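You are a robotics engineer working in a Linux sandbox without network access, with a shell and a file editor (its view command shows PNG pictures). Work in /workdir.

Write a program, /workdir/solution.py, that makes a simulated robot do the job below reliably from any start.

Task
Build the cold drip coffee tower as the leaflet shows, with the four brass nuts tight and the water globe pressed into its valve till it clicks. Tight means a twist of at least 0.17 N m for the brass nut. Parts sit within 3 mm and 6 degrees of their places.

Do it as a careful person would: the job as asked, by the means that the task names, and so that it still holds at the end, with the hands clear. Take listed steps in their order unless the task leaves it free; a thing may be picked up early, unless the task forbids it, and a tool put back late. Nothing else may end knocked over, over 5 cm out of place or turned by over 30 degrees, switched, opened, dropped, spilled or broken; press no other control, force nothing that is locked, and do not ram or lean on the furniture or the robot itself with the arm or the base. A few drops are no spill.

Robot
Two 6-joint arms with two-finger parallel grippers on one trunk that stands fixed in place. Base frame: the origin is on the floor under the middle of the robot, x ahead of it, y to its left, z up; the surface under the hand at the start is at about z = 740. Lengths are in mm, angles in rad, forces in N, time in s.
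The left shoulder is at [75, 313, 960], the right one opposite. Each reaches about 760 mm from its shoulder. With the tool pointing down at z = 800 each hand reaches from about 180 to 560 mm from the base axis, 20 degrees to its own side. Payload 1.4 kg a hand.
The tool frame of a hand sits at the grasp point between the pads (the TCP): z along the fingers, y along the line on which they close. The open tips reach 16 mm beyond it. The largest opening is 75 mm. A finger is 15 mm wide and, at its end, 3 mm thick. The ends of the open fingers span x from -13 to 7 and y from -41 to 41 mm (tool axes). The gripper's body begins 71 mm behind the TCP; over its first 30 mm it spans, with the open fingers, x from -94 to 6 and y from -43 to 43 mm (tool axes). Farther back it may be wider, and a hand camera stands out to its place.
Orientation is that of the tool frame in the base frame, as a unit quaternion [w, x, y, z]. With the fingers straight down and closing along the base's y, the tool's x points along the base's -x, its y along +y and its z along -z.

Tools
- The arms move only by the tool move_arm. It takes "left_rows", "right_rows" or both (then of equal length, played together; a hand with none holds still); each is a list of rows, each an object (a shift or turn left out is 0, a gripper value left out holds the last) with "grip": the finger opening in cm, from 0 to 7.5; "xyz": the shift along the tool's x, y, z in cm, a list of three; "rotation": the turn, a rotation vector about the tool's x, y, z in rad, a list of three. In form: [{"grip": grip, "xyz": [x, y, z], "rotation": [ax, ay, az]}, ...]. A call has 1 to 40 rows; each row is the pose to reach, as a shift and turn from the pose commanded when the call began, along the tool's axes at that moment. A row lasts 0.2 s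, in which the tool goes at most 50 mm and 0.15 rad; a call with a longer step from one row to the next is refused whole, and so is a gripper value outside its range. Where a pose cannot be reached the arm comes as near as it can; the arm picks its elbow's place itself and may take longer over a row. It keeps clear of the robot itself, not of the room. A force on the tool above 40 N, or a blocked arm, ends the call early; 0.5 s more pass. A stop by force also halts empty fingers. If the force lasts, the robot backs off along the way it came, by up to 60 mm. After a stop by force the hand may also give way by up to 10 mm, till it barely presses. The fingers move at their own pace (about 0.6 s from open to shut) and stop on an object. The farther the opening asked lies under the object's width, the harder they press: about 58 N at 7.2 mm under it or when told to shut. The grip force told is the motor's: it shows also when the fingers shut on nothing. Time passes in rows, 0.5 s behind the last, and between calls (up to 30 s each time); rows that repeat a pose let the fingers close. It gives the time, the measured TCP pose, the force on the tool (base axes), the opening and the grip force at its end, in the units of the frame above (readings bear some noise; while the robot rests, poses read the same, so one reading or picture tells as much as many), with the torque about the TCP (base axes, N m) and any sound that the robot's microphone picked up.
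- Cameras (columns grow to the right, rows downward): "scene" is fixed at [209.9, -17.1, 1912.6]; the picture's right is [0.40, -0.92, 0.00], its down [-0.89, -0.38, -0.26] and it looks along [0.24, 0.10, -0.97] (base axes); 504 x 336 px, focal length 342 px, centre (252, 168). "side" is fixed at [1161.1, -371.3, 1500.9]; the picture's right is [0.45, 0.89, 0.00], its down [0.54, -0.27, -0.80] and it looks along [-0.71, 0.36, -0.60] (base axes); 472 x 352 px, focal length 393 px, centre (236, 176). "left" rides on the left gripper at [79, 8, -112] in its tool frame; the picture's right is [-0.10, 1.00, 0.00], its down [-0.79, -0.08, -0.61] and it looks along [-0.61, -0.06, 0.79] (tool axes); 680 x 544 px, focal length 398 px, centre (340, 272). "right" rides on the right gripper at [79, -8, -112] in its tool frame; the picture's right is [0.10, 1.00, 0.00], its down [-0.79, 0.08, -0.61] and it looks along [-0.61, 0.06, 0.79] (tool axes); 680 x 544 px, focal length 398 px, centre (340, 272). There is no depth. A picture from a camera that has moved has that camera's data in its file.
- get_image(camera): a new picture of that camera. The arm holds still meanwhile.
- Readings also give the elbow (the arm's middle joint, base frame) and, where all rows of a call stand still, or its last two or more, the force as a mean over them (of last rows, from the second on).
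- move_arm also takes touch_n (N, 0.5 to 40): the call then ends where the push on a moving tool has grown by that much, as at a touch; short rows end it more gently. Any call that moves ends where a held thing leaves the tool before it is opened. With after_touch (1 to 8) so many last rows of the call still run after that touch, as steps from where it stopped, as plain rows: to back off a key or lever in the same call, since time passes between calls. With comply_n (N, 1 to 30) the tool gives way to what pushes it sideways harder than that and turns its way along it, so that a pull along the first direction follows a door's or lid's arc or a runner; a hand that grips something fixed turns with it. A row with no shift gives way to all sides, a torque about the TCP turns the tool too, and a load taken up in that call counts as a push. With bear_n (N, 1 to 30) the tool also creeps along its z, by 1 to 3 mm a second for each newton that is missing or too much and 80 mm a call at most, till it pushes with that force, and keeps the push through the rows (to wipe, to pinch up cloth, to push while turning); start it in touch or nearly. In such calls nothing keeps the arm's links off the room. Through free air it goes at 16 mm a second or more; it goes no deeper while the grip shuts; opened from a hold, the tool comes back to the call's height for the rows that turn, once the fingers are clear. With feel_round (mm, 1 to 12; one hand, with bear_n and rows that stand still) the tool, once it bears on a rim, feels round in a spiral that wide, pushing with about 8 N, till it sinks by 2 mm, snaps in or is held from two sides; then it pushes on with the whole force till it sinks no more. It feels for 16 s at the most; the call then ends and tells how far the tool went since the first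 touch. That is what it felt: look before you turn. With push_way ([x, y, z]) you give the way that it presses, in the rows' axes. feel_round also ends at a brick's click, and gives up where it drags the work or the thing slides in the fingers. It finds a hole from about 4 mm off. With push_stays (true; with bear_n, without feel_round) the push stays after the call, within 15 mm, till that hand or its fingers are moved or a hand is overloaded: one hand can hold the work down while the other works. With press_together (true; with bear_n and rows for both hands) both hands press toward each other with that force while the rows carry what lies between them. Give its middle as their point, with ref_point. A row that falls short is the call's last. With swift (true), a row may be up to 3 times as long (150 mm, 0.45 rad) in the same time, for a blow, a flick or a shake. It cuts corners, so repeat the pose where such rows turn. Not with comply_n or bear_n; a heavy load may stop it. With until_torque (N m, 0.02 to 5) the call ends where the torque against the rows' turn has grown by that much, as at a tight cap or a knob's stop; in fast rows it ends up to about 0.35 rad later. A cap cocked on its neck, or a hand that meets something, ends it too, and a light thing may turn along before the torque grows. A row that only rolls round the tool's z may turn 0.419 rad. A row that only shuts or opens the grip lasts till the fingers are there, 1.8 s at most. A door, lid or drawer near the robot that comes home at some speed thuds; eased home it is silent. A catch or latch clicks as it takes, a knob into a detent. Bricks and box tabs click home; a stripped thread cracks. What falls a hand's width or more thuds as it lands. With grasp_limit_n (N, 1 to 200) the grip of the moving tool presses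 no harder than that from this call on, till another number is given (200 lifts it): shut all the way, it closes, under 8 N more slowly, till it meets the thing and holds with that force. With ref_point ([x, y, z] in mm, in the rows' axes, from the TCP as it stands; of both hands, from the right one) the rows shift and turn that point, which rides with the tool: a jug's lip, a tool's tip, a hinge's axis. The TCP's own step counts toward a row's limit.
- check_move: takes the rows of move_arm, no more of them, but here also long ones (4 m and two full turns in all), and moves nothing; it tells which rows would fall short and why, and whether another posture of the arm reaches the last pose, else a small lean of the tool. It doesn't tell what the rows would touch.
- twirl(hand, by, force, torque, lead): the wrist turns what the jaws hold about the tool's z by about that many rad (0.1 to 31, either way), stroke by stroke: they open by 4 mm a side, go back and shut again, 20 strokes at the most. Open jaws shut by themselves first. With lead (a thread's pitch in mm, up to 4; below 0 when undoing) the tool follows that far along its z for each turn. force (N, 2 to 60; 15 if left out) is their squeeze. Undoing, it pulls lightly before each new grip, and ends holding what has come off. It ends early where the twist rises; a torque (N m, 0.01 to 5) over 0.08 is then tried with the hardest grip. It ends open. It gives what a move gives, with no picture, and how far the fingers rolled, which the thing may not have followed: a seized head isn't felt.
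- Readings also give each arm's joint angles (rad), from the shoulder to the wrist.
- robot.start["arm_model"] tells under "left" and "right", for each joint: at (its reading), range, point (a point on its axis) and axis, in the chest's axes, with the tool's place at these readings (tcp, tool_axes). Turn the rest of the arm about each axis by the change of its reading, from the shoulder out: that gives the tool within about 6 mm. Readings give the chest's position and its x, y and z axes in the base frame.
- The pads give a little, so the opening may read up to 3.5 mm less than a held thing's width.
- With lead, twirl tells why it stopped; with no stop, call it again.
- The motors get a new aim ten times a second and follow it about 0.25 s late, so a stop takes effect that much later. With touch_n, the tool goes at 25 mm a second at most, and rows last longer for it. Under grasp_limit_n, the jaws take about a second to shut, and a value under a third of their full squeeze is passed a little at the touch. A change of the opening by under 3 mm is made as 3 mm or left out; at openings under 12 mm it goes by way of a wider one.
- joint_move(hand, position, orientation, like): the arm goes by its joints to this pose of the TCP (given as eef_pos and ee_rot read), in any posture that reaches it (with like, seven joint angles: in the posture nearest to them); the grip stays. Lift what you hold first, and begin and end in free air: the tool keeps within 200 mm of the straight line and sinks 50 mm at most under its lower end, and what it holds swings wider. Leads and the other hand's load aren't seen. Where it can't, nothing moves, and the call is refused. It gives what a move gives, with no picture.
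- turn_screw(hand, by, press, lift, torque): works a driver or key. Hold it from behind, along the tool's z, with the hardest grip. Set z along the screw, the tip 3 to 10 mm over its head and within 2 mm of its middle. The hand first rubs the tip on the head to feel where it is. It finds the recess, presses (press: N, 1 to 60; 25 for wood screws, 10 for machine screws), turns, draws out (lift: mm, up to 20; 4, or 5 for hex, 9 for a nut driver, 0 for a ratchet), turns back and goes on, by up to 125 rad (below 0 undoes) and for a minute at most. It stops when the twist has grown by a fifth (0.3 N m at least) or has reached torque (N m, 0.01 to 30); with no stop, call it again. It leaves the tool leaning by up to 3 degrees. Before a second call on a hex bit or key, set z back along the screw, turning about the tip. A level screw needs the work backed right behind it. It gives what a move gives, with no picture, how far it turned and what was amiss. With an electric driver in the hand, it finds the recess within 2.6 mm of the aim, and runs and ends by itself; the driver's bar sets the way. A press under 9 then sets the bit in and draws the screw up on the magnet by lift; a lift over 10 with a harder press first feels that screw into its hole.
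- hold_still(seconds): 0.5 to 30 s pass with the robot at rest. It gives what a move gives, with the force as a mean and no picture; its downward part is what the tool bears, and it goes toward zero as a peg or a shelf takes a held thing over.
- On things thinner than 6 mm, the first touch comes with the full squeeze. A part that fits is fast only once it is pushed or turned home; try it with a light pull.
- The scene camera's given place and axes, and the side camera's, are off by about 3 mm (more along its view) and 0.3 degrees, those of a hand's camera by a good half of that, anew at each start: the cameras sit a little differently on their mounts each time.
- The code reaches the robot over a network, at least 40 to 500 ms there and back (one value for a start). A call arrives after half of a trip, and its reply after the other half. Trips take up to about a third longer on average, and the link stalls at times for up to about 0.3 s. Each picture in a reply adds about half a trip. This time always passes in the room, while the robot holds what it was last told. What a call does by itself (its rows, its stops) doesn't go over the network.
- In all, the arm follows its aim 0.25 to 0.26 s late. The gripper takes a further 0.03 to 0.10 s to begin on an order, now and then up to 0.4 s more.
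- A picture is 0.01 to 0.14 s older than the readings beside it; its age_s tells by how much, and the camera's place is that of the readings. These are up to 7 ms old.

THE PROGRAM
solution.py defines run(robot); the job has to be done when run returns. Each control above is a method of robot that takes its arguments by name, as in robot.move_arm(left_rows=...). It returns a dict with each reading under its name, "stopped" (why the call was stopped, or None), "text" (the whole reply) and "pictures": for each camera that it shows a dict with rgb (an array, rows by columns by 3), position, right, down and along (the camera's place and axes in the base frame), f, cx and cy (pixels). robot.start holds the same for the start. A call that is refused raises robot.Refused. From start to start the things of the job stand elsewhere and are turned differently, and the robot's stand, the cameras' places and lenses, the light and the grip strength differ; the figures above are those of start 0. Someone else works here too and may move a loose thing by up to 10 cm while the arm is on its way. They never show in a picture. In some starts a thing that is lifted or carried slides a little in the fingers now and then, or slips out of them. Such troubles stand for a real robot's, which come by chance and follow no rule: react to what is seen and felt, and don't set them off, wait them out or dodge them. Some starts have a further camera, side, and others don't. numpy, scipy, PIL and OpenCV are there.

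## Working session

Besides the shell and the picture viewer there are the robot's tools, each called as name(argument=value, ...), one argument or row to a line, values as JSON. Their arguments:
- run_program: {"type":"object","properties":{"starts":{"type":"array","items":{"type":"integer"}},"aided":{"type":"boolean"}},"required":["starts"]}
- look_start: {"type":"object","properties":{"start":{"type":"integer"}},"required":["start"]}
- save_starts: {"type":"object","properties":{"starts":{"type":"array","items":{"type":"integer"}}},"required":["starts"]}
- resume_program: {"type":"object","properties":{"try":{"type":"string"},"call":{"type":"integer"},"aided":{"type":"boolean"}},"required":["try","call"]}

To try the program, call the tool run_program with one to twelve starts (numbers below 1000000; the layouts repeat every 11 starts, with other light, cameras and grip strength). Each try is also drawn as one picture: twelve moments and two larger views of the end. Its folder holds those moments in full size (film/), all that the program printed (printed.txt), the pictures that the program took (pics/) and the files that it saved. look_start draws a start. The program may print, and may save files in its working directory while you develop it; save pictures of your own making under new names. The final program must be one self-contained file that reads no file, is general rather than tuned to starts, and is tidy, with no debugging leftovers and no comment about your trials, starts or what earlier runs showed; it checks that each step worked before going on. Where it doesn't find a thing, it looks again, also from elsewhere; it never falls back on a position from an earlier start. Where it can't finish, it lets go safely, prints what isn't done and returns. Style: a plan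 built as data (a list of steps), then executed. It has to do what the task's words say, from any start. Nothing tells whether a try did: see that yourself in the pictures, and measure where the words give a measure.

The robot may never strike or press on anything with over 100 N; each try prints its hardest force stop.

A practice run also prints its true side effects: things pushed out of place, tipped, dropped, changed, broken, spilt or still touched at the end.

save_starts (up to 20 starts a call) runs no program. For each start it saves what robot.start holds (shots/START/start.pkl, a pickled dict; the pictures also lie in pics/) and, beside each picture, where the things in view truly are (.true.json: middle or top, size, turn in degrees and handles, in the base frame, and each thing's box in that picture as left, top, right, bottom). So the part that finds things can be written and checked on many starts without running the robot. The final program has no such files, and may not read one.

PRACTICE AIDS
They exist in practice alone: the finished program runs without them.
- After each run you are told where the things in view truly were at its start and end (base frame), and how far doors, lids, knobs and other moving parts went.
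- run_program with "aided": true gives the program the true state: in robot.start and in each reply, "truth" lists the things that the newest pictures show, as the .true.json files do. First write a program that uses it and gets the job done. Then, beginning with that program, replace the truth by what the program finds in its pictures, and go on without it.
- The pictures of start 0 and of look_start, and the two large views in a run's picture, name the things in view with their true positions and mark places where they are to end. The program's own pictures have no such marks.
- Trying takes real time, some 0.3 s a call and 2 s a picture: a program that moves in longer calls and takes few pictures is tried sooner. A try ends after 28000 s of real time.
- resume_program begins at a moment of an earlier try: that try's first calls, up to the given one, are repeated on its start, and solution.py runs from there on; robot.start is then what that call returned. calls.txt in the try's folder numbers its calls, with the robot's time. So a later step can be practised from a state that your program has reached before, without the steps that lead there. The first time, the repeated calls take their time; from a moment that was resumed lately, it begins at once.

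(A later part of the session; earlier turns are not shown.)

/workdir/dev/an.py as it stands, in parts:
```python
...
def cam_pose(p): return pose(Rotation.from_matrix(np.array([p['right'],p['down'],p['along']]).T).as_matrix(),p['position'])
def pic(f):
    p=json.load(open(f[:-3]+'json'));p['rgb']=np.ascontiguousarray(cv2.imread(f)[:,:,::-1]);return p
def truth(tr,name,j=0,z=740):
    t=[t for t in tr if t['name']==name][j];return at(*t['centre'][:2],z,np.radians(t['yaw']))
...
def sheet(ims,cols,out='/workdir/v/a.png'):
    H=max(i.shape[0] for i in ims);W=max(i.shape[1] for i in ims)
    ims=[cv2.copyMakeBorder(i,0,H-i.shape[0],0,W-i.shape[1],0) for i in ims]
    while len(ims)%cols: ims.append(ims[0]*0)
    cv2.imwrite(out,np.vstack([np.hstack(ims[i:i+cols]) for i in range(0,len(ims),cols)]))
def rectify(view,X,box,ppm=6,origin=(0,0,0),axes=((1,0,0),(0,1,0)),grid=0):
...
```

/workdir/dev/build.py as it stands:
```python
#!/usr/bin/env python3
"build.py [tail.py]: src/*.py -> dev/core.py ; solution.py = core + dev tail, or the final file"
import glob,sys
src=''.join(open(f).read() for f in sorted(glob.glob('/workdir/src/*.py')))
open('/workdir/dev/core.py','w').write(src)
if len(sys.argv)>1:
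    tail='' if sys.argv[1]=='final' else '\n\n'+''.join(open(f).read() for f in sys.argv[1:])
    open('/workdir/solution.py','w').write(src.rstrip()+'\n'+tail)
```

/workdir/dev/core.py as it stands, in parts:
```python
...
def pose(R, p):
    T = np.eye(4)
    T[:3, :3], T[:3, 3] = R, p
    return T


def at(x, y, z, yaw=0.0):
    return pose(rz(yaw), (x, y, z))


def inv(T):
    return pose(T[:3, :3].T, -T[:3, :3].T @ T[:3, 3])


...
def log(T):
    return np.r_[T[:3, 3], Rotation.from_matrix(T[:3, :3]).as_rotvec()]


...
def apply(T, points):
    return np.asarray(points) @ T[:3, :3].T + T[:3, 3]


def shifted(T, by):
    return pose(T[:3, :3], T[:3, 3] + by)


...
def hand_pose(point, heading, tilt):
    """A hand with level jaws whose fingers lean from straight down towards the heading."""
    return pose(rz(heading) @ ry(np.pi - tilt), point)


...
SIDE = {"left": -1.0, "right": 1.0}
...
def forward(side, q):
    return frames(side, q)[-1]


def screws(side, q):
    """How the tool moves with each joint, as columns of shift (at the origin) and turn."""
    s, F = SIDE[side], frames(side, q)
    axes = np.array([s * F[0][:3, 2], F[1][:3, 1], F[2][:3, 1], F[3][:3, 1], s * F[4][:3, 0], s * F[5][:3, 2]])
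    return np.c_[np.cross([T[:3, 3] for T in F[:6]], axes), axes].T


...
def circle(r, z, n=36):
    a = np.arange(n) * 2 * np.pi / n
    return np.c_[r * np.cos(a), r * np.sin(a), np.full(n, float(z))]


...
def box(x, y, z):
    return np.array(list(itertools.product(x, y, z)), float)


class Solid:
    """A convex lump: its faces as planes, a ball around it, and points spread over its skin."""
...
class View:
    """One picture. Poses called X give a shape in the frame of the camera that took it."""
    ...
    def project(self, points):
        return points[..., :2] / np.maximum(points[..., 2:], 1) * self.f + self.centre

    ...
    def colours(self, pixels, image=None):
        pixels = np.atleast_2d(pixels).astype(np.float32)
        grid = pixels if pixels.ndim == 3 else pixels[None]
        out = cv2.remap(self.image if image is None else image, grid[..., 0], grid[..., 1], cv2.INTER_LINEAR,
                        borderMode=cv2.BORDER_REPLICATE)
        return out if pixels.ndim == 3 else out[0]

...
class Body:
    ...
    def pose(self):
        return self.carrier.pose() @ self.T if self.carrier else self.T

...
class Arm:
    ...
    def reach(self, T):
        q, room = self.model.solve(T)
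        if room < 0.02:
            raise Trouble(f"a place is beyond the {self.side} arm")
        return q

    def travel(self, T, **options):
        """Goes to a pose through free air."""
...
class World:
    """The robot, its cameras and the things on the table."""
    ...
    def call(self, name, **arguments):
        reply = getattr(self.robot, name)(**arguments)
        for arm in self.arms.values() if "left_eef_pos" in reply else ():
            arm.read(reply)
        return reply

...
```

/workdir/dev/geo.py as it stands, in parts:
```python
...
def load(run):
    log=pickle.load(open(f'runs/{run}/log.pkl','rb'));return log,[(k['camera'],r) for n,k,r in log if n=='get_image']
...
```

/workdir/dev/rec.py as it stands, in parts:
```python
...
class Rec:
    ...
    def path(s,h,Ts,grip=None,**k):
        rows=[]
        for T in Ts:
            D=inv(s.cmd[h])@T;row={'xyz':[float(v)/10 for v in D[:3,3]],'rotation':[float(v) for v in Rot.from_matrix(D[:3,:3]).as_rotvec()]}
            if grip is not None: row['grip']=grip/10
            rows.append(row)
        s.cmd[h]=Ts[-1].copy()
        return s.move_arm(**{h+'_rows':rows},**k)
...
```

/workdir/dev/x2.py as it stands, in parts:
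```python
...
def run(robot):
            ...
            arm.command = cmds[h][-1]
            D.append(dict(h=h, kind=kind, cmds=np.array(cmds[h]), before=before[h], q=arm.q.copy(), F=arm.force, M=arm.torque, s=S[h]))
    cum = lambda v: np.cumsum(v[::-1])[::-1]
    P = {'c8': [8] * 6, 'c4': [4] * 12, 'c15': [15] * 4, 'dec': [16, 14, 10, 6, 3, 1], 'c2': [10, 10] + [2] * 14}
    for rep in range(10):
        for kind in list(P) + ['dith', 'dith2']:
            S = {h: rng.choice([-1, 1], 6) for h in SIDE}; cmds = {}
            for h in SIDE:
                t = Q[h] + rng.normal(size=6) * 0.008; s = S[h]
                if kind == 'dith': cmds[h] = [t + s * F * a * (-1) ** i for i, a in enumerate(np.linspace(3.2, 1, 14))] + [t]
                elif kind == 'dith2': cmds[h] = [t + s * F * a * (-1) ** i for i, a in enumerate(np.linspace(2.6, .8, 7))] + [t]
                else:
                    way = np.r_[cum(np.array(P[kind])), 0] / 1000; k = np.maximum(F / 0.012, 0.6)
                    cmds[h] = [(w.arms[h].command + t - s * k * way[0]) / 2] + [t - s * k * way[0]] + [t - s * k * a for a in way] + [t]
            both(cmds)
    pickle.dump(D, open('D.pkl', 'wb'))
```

run_program(
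  starts=[0,4],
)

```text
start 0: the program ran to its end; ended at 26 s after 10 calls; force stops 0; side effects: none; picture: runs/009_start0/film.png
truly, at the start (base frame, mm): stone tower base middle [507.0, 21.0, 754.0], turned -82.0 degrees; amber carafe middle [440.0, -147.0, 785.0], turned -102.0 degrees; dark pillar middle [390.0, 399.0, 825.0], turned -94.0 degrees; pale pillar middle [440.0, 396.0, 825.0], turned -94.0 degrees; dark pillar middle [386.0, 349.0, 825.0], turned -94.0 degrees; pale pillar middle [436.0, 346.0, 825.0], turned -94.0 degrees; dark pillar middle [383.0, 300.0, 825.0], turned -94.0 degrees; pale pillar middle [433.0, 296.0, 825.0], turned -94.0 degrees; dark pillar middle [379.0, 250.0, 825.0], turned -94.0 degrees; pale pillar middle [429.0, 246.0, 825.0], turned -94.0 degrees; tower shelf middle [635.0, 226.0, 746.0], turned -2.0 degrees; tower shelf middle [584.0, 385.0, 746.0], turned -7.0 degrees; glass grounds cup middle [659.0, -15.0, 796.0], turned -68.0 degrees; white filter disc middle [544.0, -144.0, 778.0], turned -71.0 degrees; brass drip valve middle [691.0, -90.0, 777.0], turned -68.0 degrees; globe lid middle [520.0, -346.0, 756.0], turned -79.0 degrees
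truly, at the end (base frame, mm): stone tower base middle [507.0, 21.0, 754.0], turned -82.0 degrees; amber carafe middle [440.0, -147.0, 785.0], turned -102.0 degrees; dark pillar middle [390.0, 399.0, 825.0], turned -94.0 degrees; pale pillar middle [440.0, 396.0, 825.0], turned -94.0 degrees; dark pillar middle [386.0, 349.0, 825.0], turned -94.0 degrees; pale pillar middle [436.0, 346.0, 825.0], turned -94.0 degrees; dark pillar middle [383.0, 300.0, 825.0], turned -94.0 degrees; pale pillar middle [433.0, 296.0, 825.0], turned -94.0 degrees; dark pillar middle [379.0, 250.0, 825.0], turned -94.0 degrees; pale pillar middle [429.0, 246.0, 825.0], turned -94.0 degrees; tower shelf middle [635.0, 226.0, 746.0], turned -2.0 degrees; tower shelf middle [584.0, 385.0, 746.0], turned -7.0 degrees; glass grounds cup middle [659.0, -15.0, 796.0], turned -68.0 degrees; white filter disc middle [544.0, -144.0, 778.0], turned -71.0 degrees; brass drip valve middle [691.0, -90.0, 777.0], turned -68.0 degrees; globe lid middle [520.0, -346.0, 756.0], turned -79.0 degrees
Traceback (most recent call last):
Refused: row 2 steps farther than a row can; nothing moved
calls 10 clock 25.4 real 48

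start 4: the program ran to its end; ended at 25 s after 10 calls; force stops 0; side effects: none; picture: runs/009_start4/film.png
truly, at the start (base frame, mm): stone tower base middle [522.0, 19.0, 754.0], turned -106.0 degrees; amber carafe middle [388.0, -139.0, 785.0], turned -95.0 degrees; dark pillar middle [397.0, 405.0, 825.0], turned -96.0 degrees; pale pillar middle [447.0, 400.0, 825.0], turned -96.0 degrees; dark pillar middle [392.0, 355.0, 825.0], turned -96.0 degrees; pale pillar middle [442.0, 350.0, 825.0], turned -96.0 degrees; dark pillar middle [387.0, 305.0, 825.0], turned -96.0 degrees; pale pillar middle [437.0, 300.0, 825.0], turned -96.0 degrees; dark pillar middle [382.0, 255.0, 825.0], turned -96.0 degrees; pale pillar middle [432.0, 251.0, 825.0], turned -96.0 degrees; tower shelf middle [598.0, 202.0, 746.0], turned 0.0 degrees; tower shelf middle [589.0, 396.0, 746.0], turned -2.0 degrees; glass grounds cup middle [545.0, -156.0, 796.0], turned -91.0 degrees; white filter disc middle [393.0, -250.0, 778.0], turned -81.0 degrees; brass drip valve middle [544.0, -238.0, 777.0], turned -91.0 degrees; globe lid middle [407.0, -337.0, 756.0], turned -69.0 degrees
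truly, at the end (base frame, mm): stone tower base middle [522.0, 19.0, 754.0], turned -106.0 degrees; amber carafe middle [388.0, -139.0, 785.0], turned -95.0 degrees; dark pillar middle [397.0, 405.0, 825.0], turned -96.0 degrees; pale pillar middle [447.0, 400.0, 825.0], turned -96.0 degrees; dark pillar middle [392.0, 355.0, 825.0], turned -96.0 degrees; pale pillar middle [442.0, 350.0, 825.0], turned -96.0 degrees; dark pillar middle [387.0, 305.0, 825.0], turned -96.0 degrees; pale pillar middle [437.0, 300.0, 825.0], turned -96.0 degrees; dark pillar middle [382.0, 255.0, 825.0], turned -96.0 degrees; pale pillar middle [432.0, 251.0, 825.0], turned -96.0 degrees; tower shelf middle [598.0, 202.0, 746.0], turned 0.0 degrees; tower shelf middle [589.0, 396.0, 746.0], turned -2.0 degrees; glass grounds cup middle [545.0, -156.0, 796.0], turned -91.0 degrees; white filter disc middle [393.0, -250.0, 778.0], turned -81.0 degrees; brass drip valve middle [544.0, -238.0, 777.0], turned -91.0 degrees; globe lid middle [407.0, -337.0, 756.0], turned -69.0 degrees
Traceback (most recent call last):
Refused: row 2 steps farther than a row can; nothing moved
calls 10 clock 24.7 real 50
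```

```bash
cd /workdir && cat > dev/t.py <<'EOF'
import sys;sys.path.insert(0,'dev')
from an import *
np.set_printoptions(precision=1)
for s in (0,4):
  D=pickle.load(open(f'runs/009_start{s}/D.pkl','rb'))
  for h in SIDE:
    d=[x for x in D if x['h']==h]
    tau=np.array([screws(h,x['q']).T@np.r_[x['F'],x['M']*1000+np.cross(forward(h,x['q'])[:3,3],x['F'])]/1000 for x in d]);e=np.array([x['cmds'][-1]-x['q'] for x in d])
    print(s,h,'kp',np.array([np.polyfit(e[:,j],-tau[:,j],1)[0] for j in range(6)]))
    for kind in ('c15','c8','c4','c2','dec','dith','dith2'):
        k=[x for x in d if x['kind']==kind];e=np.array([x['cmds'][-1]-x['q'] for x in k])*1e3;S=np.array([x['s'] for x in k])
        m=(e*S).mean(0);res=e-S*m
        Sx=screws(h,k[0]['q']);J=Sx[:3]+np.cross(Sx[3:].T,forward(h,k[0]['q'])[:3,3]).T
        print('  ',kind.ljust(5),'lag',m,'bias',res.mean(0),'sd',res.std(0),'tcp',np.round((res@J.T/1e3).std(0),2))
EOF
python3 dev/t.py
```

```text
Traceback (most recent call last):
  File "/workdir/dev/t.py", line 5, in <module>
    D=pickle.load(open(f'runs/009_start{s}/D.pkl','rb'))
                  ~~~~^^^^^^^^^^^^^^^^^^^^^^^^^^^^^^^^^
FileNotFoundError: [Errno 2] No such file or directory: 'runs/009_start0/D.pkl'
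```

```bash
cd /workdir && sed -i 's/t = Q\[h\] + rng.normal(size=6) \* 0.008; s = S\[h\]/t = Q[h] + rng.normal(size=6) * 0.008; s = S[h]\n                if "dith" in kind: s[2] = -s[1]/; s/cmds\[h\] = \[t + s \* F \* a/cmds[h] = [t] + [t + s * F * a/' dev/x2.py && python3 dev/build.py dev/common.py dev/x2.py && sed -i 's/009_start/010_start/' dev/t.py
```

```text
(no output)
```

run_program(
  starts=[0,4],
  aided=true,
)

```text
start 0: the program ran to its end; ended at 228 s after 74 calls; force stops 0; side effects: none; picture: runs/010_start0/film.png
truly, at the start (base frame, mm): stone tower base middle [507.0, 21.0, 754.0], turned -82.0 degrees; amber carafe middle [440.0, -147.0, 785.0], turned -102.0 degrees; dark pillar middle [390.0, 399.0, 825.0], turned -94.0 degrees; pale pillar middle [440.0, 396.0, 825.0], turned -94.0 degrees; dark pillar middle [386.0, 349.0, 825.0], turned -94.0 degrees; pale pillar middle [436.0, 346.0, 825.0], turned -94.0 degrees; dark pillar middle [383.0, 300.0, 825.0], turned -94.0 degrees; pale pillar middle [433.0, 296.0, 825.0], turned -94.0 degrees; dark pillar middle [379.0, 250.0, 825.0], turned -94.0 degrees; pale pillar middle [429.0, 246.0, 825.0], turned -94.0 degrees; tower shelf middle [635.0, 226.0, 746.0], turned -2.0 degrees; tower shelf middle [584.0, 385.0, 746.0], turned -7.0 degrees; glass grounds cup middle [659.0, -15.0, 796.0], turned -68.0 degrees; white filter disc middle [544.0, -144.0, 778.0], turned -71.0 degrees; brass drip valve middle [691.0, -90.0, 777.0], turned -68.0 degrees; globe lid middle [520.0, -346.0, 756.0], turned -79.0 degrees
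truly, at the end (base frame, mm): stone tower base middle [507.0, 21.0, 754.0], turned -82.0 degrees; amber carafe middle [440.0, -147.0, 785.0], turned -102.0 degrees; dark pillar middle [390.0, 399.0, 825.0], turned -94.0 degrees; pale pillar middle [440.0, 396.0, 825.0], turned -94.0 degrees; dark pillar middle [386.0, 349.0, 825.0], turned -94.0 degrees; pale pillar middle [436.0, 346.0, 825.0], turned -94.0 degrees; dark pillar middle [383.0, 300.0, 825.0], turned -94.0 degrees; pale pillar middle [433.0, 296.0, 825.0], turned -94.0 degrees; dark pillar middle [379.0, 250.0, 825.0], turned -94.0 degrees; pale pillar middle [429.0, 246.0, 825.0], turned -94.0 degrees; tower shelf middle [635.0, 226.0, 746.0], turned -2.0 degrees; tower shelf middle [584.0, 385.0, 746.0], turned -7.0 degrees; glass grounds cup middle [659.0, -15.0, 796.0], turned -68.0 degrees; white filter disc middle [544.0, -144.0, 778.0], turned -71.0 degrees; brass drip valve middle [691.0, -90.0, 777.0], turned -68.0 degrees; globe lid middle [520.0, -346.0, 756.0], turned -79.0 degrees
calls 74 clock 227.6 real 484

start 4: the program ran to its end; ended at 242 s after 74 calls; force stops 0; side effects: none; picture: runs/010_start4/film.png
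truly, at the start (base frame, mm): stone tower base middle [522.0, 19.0, 754.0], turned -106.0 degrees; amber carafe middle [388.0, -139.0, 785.0], turned -95.0 degrees; dark pillar middle [397.0, 405.0, 825.0], turned -96.0 degrees; pale pillar middle [447.0, 400.0, 825.0], turned -96.0 degrees; dark pillar middle [392.0, 355.0, 825.0], turned -96.0 degrees; pale pillar middle [442.0, 350.0, 825.0], turned -96.0 degrees; dark pillar middle [387.0, 305.0, 825.0], turned -96.0 degrees; pale pillar middle [437.0, 300.0, 825.0], turned -96.0 degrees; dark pillar middle [382.0, 255.0, 825.0], turned -96.0 degrees; pale pillar middle [432.0, 251.0, 825.0], turned -96.0 degrees; tower shelf middle [598.0, 202.0, 746.0], turned 0.0 degrees; tower shelf middle [589.0, 396.0, 746.0], turned -2.0 degrees; glass grounds cup middle [545.0, -156.0, 796.0], turned -91.0 degrees; white filter disc middle [393.0, -250.0, 778.0], turned -81.0 degrees; brass drip valve middle [544.0, -238.0, 777.0], turned -91.0 degrees; globe lid middle [407.0, -337.0, 756.0], turned -69.0 degrees
truly, at the end (base frame, mm): stone tower base middle [522.0, 19.0, 754.0], turned -106.0 degrees; amber carafe middle [388.0, -139.0, 785.0], turned -95.0 degrees; dark pillar middle [397.0, 405.0, 825.0], turned -96.0 degrees; pale pillar middle [447.0, 400.0, 825.0], turned -96.0 degrees; dark pillar middle [392.0, 355.0, 825.0], turned -96.0 degrees; pale pillar middle [442.0, 350.0, 825.0], turned -96.0 degrees; dark pillar middle [387.0, 305.0, 825.0], turned -96.0 degrees; pale pillar middle [437.0, 300.0, 825.0], turned -96.0 degrees; dark pillar middle [382.0, 255.0, 825.0], turned -96.0 degrees; pale pillar middle [432.0, 251.0, 825.0], turned -96.0 degrees; tower shelf middle [598.0, 202.0,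 746.0], turned 0.0 degrees; tower shelf middle [589.0, 396.0, 746.0], turned -2.0 degrees; glass grounds cup middle [545.0, -156.0, 796.0], turned -91.0 degrees; white filter disc middle [393.0, -250.0, 778.0], turned -81.0 degrees; brass drip valve middle [544.0, -238.0, 777.0], turned -91.0 degrees; globe lid middle [407.0, -337.0, 756.0], turned -69.0 degrees
calls 74 clock 241.6 real 487
```

```bash
cd /workdir && python3 dev/t.py
```

```text
0 left kp [55.4 16.8 96.2  8.8  7.   5.6]
   c15   lag [ 4.8 13.  10.9  9.9  7.   7.2] bias [-0.7  0.4 -5.7  2.9 -0.6 -0.3] sd [1.7 1.1 3.5 2.3 2.  1.7] tcp [0.7 0.7 1.2]
   c8    lag [ 4.3 12.3  9.4  6.   6.8  6.7] bias [-0.9 -0.4 -2.6 -0.2 -0.7 -1.3] sd [1.8 1.8 3.5 3.1 2.2 1.9] tcp [0.7 0.7 0.7]
   c4    lag [ 5.1 11.4  8.3  7.3  5.   6.5] bias [-0.9 -0.5 -1.8 -0.7 -1.1 -0.7] sd [1.  1.3 2.3 3.4 2.2 2.2] tcp [0.8 0.5 0.7]
   c2    lag [ 5.1 12.6  7.7  7.1  4.8  5.8] bias [-0.7 -1.1 -3.3 -0.7 -1.   0.2] sd [1.2 2.7 4.7 4.1 2.3 0.8] tcp [0.6 0.4 0.4]
   dec   lag [ 4.3 12.7  6.2  8.9  5.4  7.2] bias [ 0.8 -2.2 -0.6 -1.1  0.6 -0.9] sd [1.4 2.1 3.8 2.8 2.4 2.1] tcp [0.8 0.5 1.3]
   dith  lag [-1.1  0.2 -0.2  1.5  1.   1.3] bias [-0.4 -2.5 -2.2  2.3 -1.1  0. ] sd [1.5 1.5 2.2 3.  1.3 2.5] tcp [0.5 0.6 0.7]
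   dith2 lag [-0.3 -0.9 -0.4 -0.4 -1.1  0.4] bias [-1.3 -1.9 -1.8 -0.  -1.3  0.2] sd [1.9 1.7 3.  2.4 0.9 2. ] tcp [0.5 0.8 0.8]
0 right kp [ 48.4  11.3 118.9   0.3   7.2   7.2]
   c15   lag [ 3.  10.8  8.4 10.2  5.8  7.2] bias [ 0.1  0.2 -4.3  1.1  0.6  1.1] sd [2.2 2.6 3.4 2.6 2.3 2.9] tcp [0.6 0.8 0.9]
   c8    lag [ 3.6 11.7 10.7  9.4  7.1  7.7] bias [ 0.3 -0.2 -3.8  0.1  1.3 -0.3] sd [2.2 2.3 4.  3.1 2.7 1.9] tcp [0.5 0.8 0.6]
   c4    lag [ 2.9 12.1 10.6  9.5  6.   6. ] bias [ 0.1 -3.3 -1.9 -0.1 -1.2  0.9] sd [2.  2.  4.1 3.9 2.5 1.9] tcp [0.4 0.7 0.5]
   c2    lag [ 3.1 11.5  8.3  7.   5.9  6. ] bias [ 1.  -0.6 -5.   3.   0.8 -0.4] sd [1.1 1.5 2.6 2.9 2.1 2.1] tcp [0.3 0.5 0.6]
   dec   lag [ 4.2 12.9  5.9  8.7  7.7  7.5] bias [ 1.1 -2.3 -1.2  2.   0.7  0.6] sd [1.  1.9 4.5 3.3 2.  0.8] tcp [0.8 0.5 1. ]
   dith  lag [ 0.  -0.3 -1.4  0.8  0.6  1. ] bias [ 1.2 -0.5 -2.6  0.2  0.9 -0.6] sd [1.3 2.4 3.  2.8 2.5 1.3] tcp [0.6 0.3 0.4]
   dith2 lag [-0.6 -1.2  0.4  0.8 -0.2 -0.9] bias [ 0.7 -0.1 -4.1  0.8 -0.7  0.9] sd [1.7 1.1 2.4 2.4 2.3 1.8] tcp [0.6 0.6 0.9]
4 left kp [ 47.5  22.3 100.8   7.6   5.9   6. ]
   c15   lag [ 4.4 11.5  9.2  9.1  7.5  7.7] bias [-0.2 -2.3 -0.1 -1.1 -0.7 -0.1] sd [1.1 1.6 2.7 2.6 1.4 1.8] tcp [0.4 0.3 0.6]
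   c8    lag [ 4.5 13.   8.7  8.2  7.6  5.6] bias [ 0.3 -1.9 -1.3 -0.4  0.1  0.9] sd [1.9 1.8 2.5 3.  3.7 1.6] tcp [0.3 0.5 0.7]
   c4    lag [ 3.9 11.2  8.6  7.3  6.8  6.4] bias [-0.4 -2.7 -1.6 -1.4 -0.6  0.6] sd [1.3 1.6 2.1 2.8 1.2 2.5] tcp [0.5 0.5 0.8]
   c2    lag [ 4.4 11.6  7.5  6.5  6.5  5. ] bias [-0.5 -2.3 -1.1 -0.6 -0.6 -1.1] sd [1.1 2.4 3.3 3.2 2.1 1.8] tcp [0.6 0.6 0.7]
   dec   lag [ 3.9 11.7  8.2  7.2  7.4  5.7] bias [-0.2 -2.8 -0.1 -1.3 -0.  -0.3] sd [0.8 1.7 2.6 3.  1.8 1.6] tcp [0.8 0.4 0.7]
   dith  lag [-0.   0.4  1.   0.4  0.7  1. ] bias [-0.4 -1.  -2.8  0.5 -0.6 -0.9] sd [1.7 1.  2.1 2.7 1.8 1.2] tcp [0.4 0.6 0.6]
   dith2 lag [-0.1  0.1  1.  -1.3 -0.7 -0.1] bias [-0.1 -2.3 -3.4  2.3 -0.2  0.5] sd [1.5 1.4 2.1 2.4 1.5 0.9] tcp [0.5 0.5 0.7]
4 right kp [ 40.8  12.1  99.4 -24.4   3.6   6. ]
   c15   lag [ 4.6 12.6 11.2 10.3  6.9  8.4] bias [ 0.5 -0.6 -1.5  0.  -0.5 -0.6] sd [1.5 2.  3.7 3.7 2.7 1.9] tcp [0.5 0.5 1. ]
   c8    lag [ 4.7 12.2  9.5  7.4  7.8  7.8] bias [ 1.1 -1.6 -1.7  0.4  0.6  0.8] sd [1.3 2.1 4.  3.6 2.5 2.4] tcp [0.4 0.5 0.7]
   c4    lag [ 4.3 12.8  9.7  7.3  7.   7. ] bias [ 0.6 -1.2 -2.3  0.4 -0.3 -0.1] sd [1.1 2.1 3.3 3.2 2.2 1.9] tcp [0.6 0.3 1. ]
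   c2    lag [ 5.  12.9  5.9  6.4  6.3  6.6] bias [ 0.8 -1.5 -1.9  0.6  1.3 -0.3] sd [1.7 1.5 2.6 2.  4.6 2. ] tcp [0.5 0.6 1.2]
   dec   lag [ 5.6 11.8  8.5  7.5  8.5  7.4] bias [-0.1 -1.8 -1.9  0.3  0.2 -0.1] sd [0.9 2.  2.6 3.7 1.9 2. ] tcp [0.5 0.4 0.8]
   dith  lag [-0.3  0.6 -0.4  0.2  0.2  0.2] bias [ 0.7 -0.7 -2.3 -0.5  0.3 -0.3] sd [1.3 1.1 1.6 2.7 1.2 1.1] tcp [0.5 0.6 0.7]
   dith2 lag [-0.3 -1.   0.  -1.6  0.3 -0.8] bias [ 1.5 -1.6 -1.5 -0.4  1.5  0.2] sd [1.4 1.6 2.5 1.5 1.2 0.9] tcp [0.6 0.5 0.7]
```

```bash
cd /workdir && cat > dev/x2.py <<'EOF'
@guarded
def run(robot):
    w = World(robot); rng = np.random.default_rng(int(abs(robot.start['left_eef_pos'][0]) * 10))
    w.furniture.append((Solid(box((290, 1000), (-600, 600), (700, 915))), np.eye(4)))
    F = np.array([4.4, 12, 9, 8, 6.8, 6.8]) / 1000; D = []; bias = {h: np.array([0, -1.5, -2.5, 0, 0, 0]) / 1000 for h in SIDE}
    def both(cmds):
        rows = {}
        for h, arm in w.arms.items():
            back = inv(forward(h, arm.command))
            rows[h + '_rows'] = [{"xyz": (x[:3] / 10).tolist(), "rotation": x[3:].tolist()} for x in (log(back @ forward(h, q)) for q in cmds[h])]
        r = w.call('move_arm', **rows)
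        for h, arm in w.arms.items(): arm.command = cmds[h][-1]
    def note(kind, d, Ts):
        for h, a in w.arms.items(): D.append(dict(h=h, kind=kind, d=d, e=a.pose()[:3, 3] - Ts[h][:3, 3], dq=a.q - a.reach(Ts[h]), b=bias[h].copy()))
    s = np.array([1, 1, -1, -1, -1, 1])
    SET = {'s2.6': np.linspace(2.6, .8, 7), 's2.2': np.linspace(2.2, 1, 8), 's2.6l': np.linspace(2.6, 1.2, 12), 's1.8': np.linspace(1.9, 1.2, 8)}
    V = {'lead': (1, 0), 'd1.6': (0, 1.6), 'l.5d1.2': (.5, 1.2), 'd2': (0, 2), 'l1d.7': (1, .7), 'l.3d1.7': (.3, 1.7)}
    for rep in range(3):
        T0 = {}
        for h, arm in w.arms.items():
            T0[h] = hand_pose((rng.uniform(430, 520), -SIDE[h] * rng.uniform(130, 250), rng.uniform(985, 1030)), SIDE[h] * rng.uniform(-.1, .4), rng.uniform(.65, .9)); arm.travel(T0[h])
        for d in (6, 14, 25):
          for v, (lead, shake) in V.items():
            T = {h: shifted(T0[h], rng.normal(size=3) * 2) for h in SIDE}; name = rng.choice(list(SET))
            t = {h: w.arms[h].reach(T[h]) + bias[h] for h in SIDE}
            both({h: [(t[h] + w.arms[h].command) / 2, t[h], t[h]] + [t[h] + s * F * a * (-1) ** i for i, a in enumerate(SET[name])] + [t[h]] for h in SIDE}); note(name, 0, T)
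            for h, a in w.arms.items(): bias[h] += .25 * (t[h] - bias[h] - a.q)
            n = d // 3 + 1; cmds = {}
            for h, a in w.arms.items():
                qs = np.array([a.reach(shifted(T[h], (0, 0, -d * k / n))) for k in range(1, n + 1)]); go = qs[-1] - a.reach(T[h])
                sg = np.clip(go / 0.002, -1, 1)
                cmds[h] = [q + bias[h] + lead * F * sg + shake * F * s * (-1) ** i for i, q in enumerate(qs)] + [qs[-1] + bias[h] + lead * F * sg]
            both(cmds); note(v, d, {h: shifted(T[h], (0, 0, -d)) for h in SIDE})
    pickle.dump(D, open('D.pkl', 'wb'))
EOF
python3 dev/build.py dev/common.py dev/x2.py; cat > dev/t.py <<'EOF'
import sys;sys.path.insert(0,'dev')
from an import *
np.set_printoptions(precision=2)
D=sum((pickle.load(open(f,'rb')) for f in glob.glob('runs/011*/D.pkl')),[])
for key in sorted({(x['kind'],x['d']) for x in D}):
    e=np.array([x['e'] for x in D if (x['kind'],x['d'])==key]);r=np.hypot(e[:,0],e[:,1]);print(key,len(e),'mean',e.mean(0),'sd',e.std(0),'lat rms',np.sqrt((r**2).mean()).round(2),'max',r.max().round(1))
print(np.array([x['b'] for x in D[::60]])*1e3)
EOF
```

```text
(no output)
```

run_program(
  starts=[0,4,7],
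  aided=true,
)

```text
start 0: the program ran to its end; ended at 288 s after 116 calls; force stops 0; side effects: none; picture: runs/011_start0/film.png
truly, at the start (base frame, mm): stone tower base middle [507.0, 21.0, 754.0], turned -82.0 degrees; amber carafe middle [440.0, -147.0, 785.0], turned -102.0 degrees; dark pillar middle [390.0, 399.0, 825.0], turned -94.0 degrees; pale pillar middle [440.0, 396.0, 825.0], turned -94.0 degrees; dark pillar middle [386.0, 349.0, 825.0], turned -94.0 degrees; pale pillar middle [436.0, 346.0, 825.0], turned -94.0 degrees; dark pillar middle [383.0, 300.0, 825.0], turned -94.0 degrees; pale pillar middle [433.0, 296.0, 825.0], turned -94.0 degrees; dark pillar middle [379.0, 250.0, 825.0], turned -94.0 degrees; pale pillar middle [429.0, 246.0, 825.0], turned -94.0 degrees; tower shelf middle [635.0, 226.0, 746.0], turned -2.0 degrees; tower shelf middle [584.0, 385.0, 746.0], turned -7.0 degrees; glass grounds cup middle [659.0, -15.0, 796.0], turned -68.0 degrees; white filter disc middle [544.0, -144.0, 778.0], turned -71.0 degrees; brass drip valve middle [691.0, -90.0, 777.0], turned -68.0 degrees; globe lid middle [520.0, -346.0, 756.0], turned -79.0 degrees
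truly, at the end (base frame, mm): stone tower base middle [507.0, 21.0, 754.0], turned -82.0 degrees; amber carafe middle [440.0, -147.0, 785.0], turned -102.0 degrees; dark pillar middle [390.0, 399.0, 825.0], turned -94.0 degrees; pale pillar middle [440.0, 396.0, 825.0], turned -94.0 degrees; dark pillar middle [386.0, 349.0, 825.0], turned -94.0 degrees; pale pillar middle [436.0, 346.0, 825.0], turned -94.0 degrees; dark pillar middle [383.0, 300.0, 825.0], turned -94.0 degrees; pale pillar middle [433.0, 296.0, 825.0], turned -94.0 degrees; dark pillar middle [379.0, 250.0, 825.0], turned -94.0 degrees; pale pillar middle [429.0, 246.0, 825.0], turned -94.0 degrees; tower shelf middle [635.0, 226.0, 746.0], turned -2.0 degrees; tower shelf middle [584.0, 385.0, 746.0], turned -7.0 degrees; glass grounds cup middle [659.0, -15.0, 796.0], turned -68.0 degrees; white filter disc middle [544.0, -144.0, 778.0], turned -71.0 degrees; brass drip valve middle [691.0, -90.0, 777.0], turned -68.0 degrees; globe lid middle [520.0, -346.0, 756.0], turned -79.0 degrees
calls 116 clock 288.0 real 599

start 4: the program ran to its end; ended at 310 s after 116 calls; force stops 0; side effects: none; picture: runs/011_start4/film.png
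truly, at the start (base frame, mm): stone tower base middle [522.0, 19.0, 754.0], turned -106.0 degrees; amber carafe middle [388.0, -139.0, 785.0], turned -95.0 degrees; dark pillar middle [397.0, 405.0, 825.0], turned -96.0 degrees; pale pillar middle [447.0, 400.0, 825.0], turned -96.0 degrees; dark pillar middle [392.0, 355.0, 825.0], turned -96.0 degrees; pale pillar middle [442.0, 350.0, 825.0], turned -96.0 degrees; dark pillar middle [387.0, 305.0, 825.0], turned -96.0 degrees; pale pillar middle [437.0, 300.0, 825.0], turned -96.0 degrees; dark pillar middle [382.0, 255.0, 825.0], turned -96.0 degrees; pale pillar middle [432.0, 251.0, 825.0], turned -96.0 degrees; tower shelf middle [598.0, 202.0, 746.0], turned 0.0 degrees; tower shelf middle [589.0, 396.0, 746.0], turned -2.0 degrees; glass grounds cup middle [545.0, -156.0, 796.0], turned -91.0 degrees; white filter disc middle [393.0, -250.0, 778.0], turned -81.0 degrees; brass drip valve middle [544.0, -238.0, 777.0], turned -91.0 degrees; globe lid middle [407.0, -337.0, 756.0], turned -69.0 degrees
truly, at the end (base frame, mm): stone tower base middle [522.0, 19.0, 754.0], turned -106.0 degrees; amber carafe middle [388.0, -139.0, 785.0], turned -95.0 degrees; dark pillar middle [397.0, 405.0, 825.0], turned -96.0 degrees; pale pillar middle [447.0, 400.0, 825.0], turned -96.0 degrees; dark pillar middle [392.0, 355.0, 825.0], turned -96.0 degrees; pale pillar middle [442.0, 350.0, 825.0], turned -96.0 degrees; dark pillar middle [387.0, 305.0, 825.0], turned -96.0 degrees; pale pillar middle [437.0, 300.0, 825.0], turned -96.0 degrees; dark pillar middle [382.0, 255.0, 825.0], turned -96.0 degrees; pale pillar middle [432.0, 251.0, 825.0], turned -96.0 degrees; tower shelf middle [598.0, 202.0,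 746.0], turned 0.0 degrees; tower shelf middle [589.0, 396.0, 746.0], turned -2.0 degrees; glass grounds cup middle [545.0, -156.0, 796.0], turned -91.0 degrees; white filter disc middle [393.0, -250.0, 778.0], turned -81.0 degrees; brass drip valve middle [544.0, -238.0, 777.0], turned -91.0 degrees; globe lid middle [407.0, -337.0, 756.0], turned -69.0 degrees
calls 116 clock 309.6 real 625

start 7: the program ran to its end; ended at 311 s after 116 calls; force stops 0; side effects: none; picture: runs/011_start7/film.png
truly, at the start (base frame, mm): stone tower base middle [505.0, 37.0, 754.0], turned -79.0 degrees; amber carafe middle [449.0, -140.0, 785.0], turned -93.0 degrees; dark pillar middle [345.0, 347.0, 825.0], turned -89.0 degrees; pale pillar middle [395.0, 348.0, 825.0], turned -89.0 degrees; dark pillar middle [346.0, 297.0, 825.0], turned -89.0 degrees; pale pillar middle [396.0, 298.0, 825.0], turned -89.0 degrees; dark pillar middle [347.0, 247.0, 825.0], turned -89.0 degrees; pale pillar middle [397.0, 248.0, 825.0], turned -89.0 degrees; dark pillar middle [348.0, 197.0, 825.0], turned -89.0 degrees; pale pillar middle [398.0, 198.0, 825.0], turned -89.0 degrees; tower shelf middle [573.0, 222.0, 746.0], turned -5.0 degrees; tower shelf middle [564.0, 381.0, 746.0], turned -3.0 degrees; glass grounds cup middle [651.0, -120.0, 796.0], turned -98.0 degrees; white filter disc middle [525.0, -236.0, 778.0], turned -129.0 degrees; brass drip valve middle [640.0, -201.0, 777.0], turned -98.0 degrees; globe lid middle [462.0, -371.0, 756.0], turned -66.0 degrees
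truly, at the end (base frame, mm): stone tower base middle [505.0, 37.0, 754.0], turned -79.0 degrees; amber carafe middle [449.0, -140.0, 785.0], turned -93.0 degrees; dark pillar middle [345.0, 347.0, 825.0], turned -89.0 degrees; pale pillar middle [395.0, 348.0, 825.0], turned -89.0 degrees; dark pillar middle [346.0, 297.0, 825.0], turned -89.0 degrees; pale pillar middle [396.0, 298.0, 825.0], turned -89.0 degrees; dark pillar middle [347.0, 247.0, 825.0], turned -89.0 degrees; pale pillar middle [397.0, 248.0, 825.0], turned -89.0 degrees; dark pillar middle [348.0, 197.0, 825.0], turned -89.0 degrees; pale pillar middle [398.0, 198.0, 825.0], turned -89.0 degrees; tower shelf middle [573.0, 222.0, 746.0], turned -5.0 degrees; tower shelf middle [564.0, 381.0, 746.0], turned -3.0 degrees; glass grounds cup middle [651.0, -120.0, 796.0], turned -98.0 degrees; white filter disc middle [525.0, -236.0, 778.0], turned -129.0 degrees; brass drip valve middle [640.0, -201.0, 777.0], turned -98.0 degrees; globe lid middle [462.0, -371.0, 756.0], turned -66.0 degrees
calls 116 clock 311.2 real 646
```

```bash
cd /workdir && python3 dev/t.py
```

```text
('d1.6', 6) 18 mean [1.5  0.12 3.42] sd [0.93 1.21 1.24] lat rms 2.14 max 3.2
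('d1.6', 14) 18 mean [1.74 0.01 3.86] sd [0.69 1.08 1.45] lat rms 2.16 max 3.4
('d1.6', 25) 18 mean [1.58 0.15 3.55] sd [0.92 0.96 1.41] lat rms 2.07 max 3.6
('d2', 6) 18 mean [ 2.24 -0.07  3.35] sd [0.74 1.32 1.17] lat rms 2.7 max 4.2
('d2', 14) 18 mean [ 2.09 -0.21  3.05] sd [0.78 1.15 1.58] lat rms 2.52 max 3.9
('d2', 25) 18 mean [2.15 0.24 3.3 ] sd [0.85 1.41 1.26] lat rms 2.72 max 4.3
('l.3d1.7', 6) 18 mean [ 1.67 -0.13  2.44] sd [0.8  1.2  1.56] lat rms 2.21 max 3.9
('l.3d1.7', 14) 18 mean [ 1.9  -0.42  2.65] sd [0.99 1.15 1.58] lat rms 2.47 max 3.7
('l.3d1.7', 25) 18 mean [2.05 0.09 2.69] sd [0.73 1.36 1.3 ] lat rms 2.57 max 4.2
('l.5d1.2', 6) 18 mean [1.4  0.15 1.93] sd [0.64 1.09 1.19] lat rms 1.89 max 2.8
('l.5d1.2', 14) 18 mean [1.44 0.06 2.11] sd [0.71 0.69 1.71] lat rms 1.75 max 2.8
('l.5d1.2', 25) 18 mean [1.18 0.15 1.4 ] sd [0.76 0.94 1.93] lat rms 1.69 max 2.8
('l1d.7', 6) 18 mean [0.79 0.05 0.23] sd [0.61 0.65 1.49] lat rms 1.19 max 2.2
('l1d.7', 14) 18 mean [ 0.56 -0.07 -0.51] sd [0.63 0.72 2.16] lat rms 1.12 max 2.7
('l1d.7', 25) 18 mean [ 0.5   0.18 -0.95] sd [0.57 0.62 2.32] lat rms 1.0 max 2.0
('lead', 6) 18 mean [0.16 0.25 0.23] sd [0.47 0.49 1.17] lat rms 0.74 max 1.1
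('lead', 14) 18 mean [0.16 0.01 0.78] sd [0.42 0.49 0.92] lat rms 0.66 max 1.4
('lead', 25) 18 mean [0.19 0.02 0.67] sd [0.76 0.45 0.68] lat rms 0.9 max 2.0
(np.str_('s1.8'), 0) 84 mean [-0.18 -0.04 -0.27] sd [0.71 0.64 0.87] lat rms 0.97 max 2.2
(np.str_('s2.2'), 0) 92 mean [-0.09  0.05 -0.28] sd [0.7  0.62 0.8 ] lat rms 0.94 max 2.1
(np.str_('s2.6'), 0) 88 mean [0.3  0.01 0.28] sd [0.8  0.65 0.74] lat rms 1.07 max 2.4
(np.str_('s2.6l'), 0) 60 mean [-0.21  0.02  0.15] sd [0.82 0.6  0.75] lat rms 1.04 max 3.3
[[ 0.   -1.5  -2.5   0.    0.    0.  ]
 [-0.1  -1.57 -2.89  0.24 -1.1   0.55]
 [ 0.87 -1.09 -3.42  0.67 -0.06 -0.66]
 [-0.51  0.77 -3.52 -2.12 -1.73 -0.3 ]
 [-0.83 -2.88 -0.39 -1.25  0.01 -1.01]
 [-0.57 -2.17 -1.73 -1.34  0.1   0.65]
 [-0.19 -2.7  -2.56 -1.34  2.05  0.23]
 [-0.46 -4.43 -1.82  0.53  0.38  0.6 ]
 [ 1.34 -1.34 -2.47 -1.03 -0.65 -0.6 ]
 [ 0.17 -1.73 -1.76 -2.83 -0.97  1.41]
 [-0.19 -1.97 -0.15 -4.2  -0.35  0.21]]
```

```bash
cd /workdir
cat > dev/t.py <<'EOF'
import sys;sys.path.insert(0,'dev')
from an import *
C={};ims=[]
for s in range(11):
    f=sorted(glob.glob(f'runs/008_start{s}/pics/*_scene.png'))[1];p=pic(f);v=View(p);Cm=cam_pose(p)
    tr=pickle.load(open(f'runs/008_start{s}/log.pkl','rb'));tr=[r['truth'] for n,nm,k,r in tr if nm=='get_image' and k['camera']=='scene'][0]
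    L=np.log(v.rgb.astype(np.float32)+4)
    get=lambda T,P:v.colours(v.project(apply(inv(Cm)@T,P)),L)
    tab=np.median(get(np.eye(4),box(np.arange(330,760,20),np.arange(-500,500,20),(740,))),0)
    def add(c,T,P): C.setdefault(c,[]).append(get(T,P)-tab)
    add('table',np.eye(4),box(np.arange(760,800,10),np.arange(-560,-400,10),(740,)))
    add('stone',truth(tr,'stone tower base'),box((-75,-60,-20,0,20,60,75),(-15,0,15),(24,)))
    for j in (0,1): add('shelf',truth(tr,'tower shelf',j),box((-50,-35,35,50),np.arange(-45,46,10),(12,)))
    for j in range(4): add('dark',truth(tr,'dark pillar',j),box((0,),(0,),(80,100,120,135)));add('pale',truth(tr,'pale pillar',j),box((0,),(0,),(80,100,120)))
    V=truth(tr,'brass drip valve');add('wood',V,box((-40,38),(-28,-20,20,28),(40,)));add('brass',V,circle(19,50,12))
    add('amber',truth(tr,'amber carafe'),np.r_[circle(28,50,12),circle(12,70,6)]);add('lid',truth(tr,'globe lid'),circle(21,12,12));add('white',truth(tr,'white filter disc'),circle(14,4,12))
    add('globe',V@at(82,0,0),circle(28,80,12))
    ims.append(rectify(v,inv(Cm)@V,(-150,150,-70,70),2,(0,0,40)))
M=np.array([[1/3,1/3,1/3],[1,-1,0],[0,-1,1]])
for c,a in C.items():
    a=[x@M.T for x in a];print(c.ljust(6),np.median(np.vstack(a),0).round(2),'sd',np.vstack(a).std(0).round(2),'between',np.std([np.median(x,0) for x in a],0).round(2))
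sheet(ims,3)
EOF
python3 dev/t.py
```

```text
table  [-0.03 -0.03 -0.  ] sd [0.03 0.01 0.01] between [0.03 0.01 0.  ]
stone  [-0.4   0.08  0.18] sd [0.06 0.01 0.02] between [0.03 0.01 0.01]
shelf  [-0.37  0.41 -0.1 ] sd [0.1  0.03 0.04] between [0.04 0.02 0.02]
dark   [-0.81  0.37 -0.11] sd [0.18 0.06 0.07] between [0.14 0.05 0.06]
pale   [-0.15  0.28 -0.23] sd [0.21 0.04 0.09] between [0.17 0.03 0.06]
wood   [ 0.    0.24 -0.14] sd [0.09 0.04 0.05] between [0.04 0.01 0.02]
brass  [-0.44  0.34 -0.61] sd [0.4  0.11 0.47] between [0.13 0.04 0.15]
amber  [-0.45  0.22 -0.21] sd [0.22 0.07 0.11] between [0.1  0.03 0.05]
lid    [-0.55  0.36 -0.07] sd [0.16 0.09 0.07] between [0.08 0.04 0.03]
white  [0.43 0.11 0.11] sd [0.13 0.02 0.02] between [0.04 0.01 0.01]
globe  [0.07 0.01 0.11] sd [0.12 0.03 0.04] between [0.06 0.01 0.03]
```

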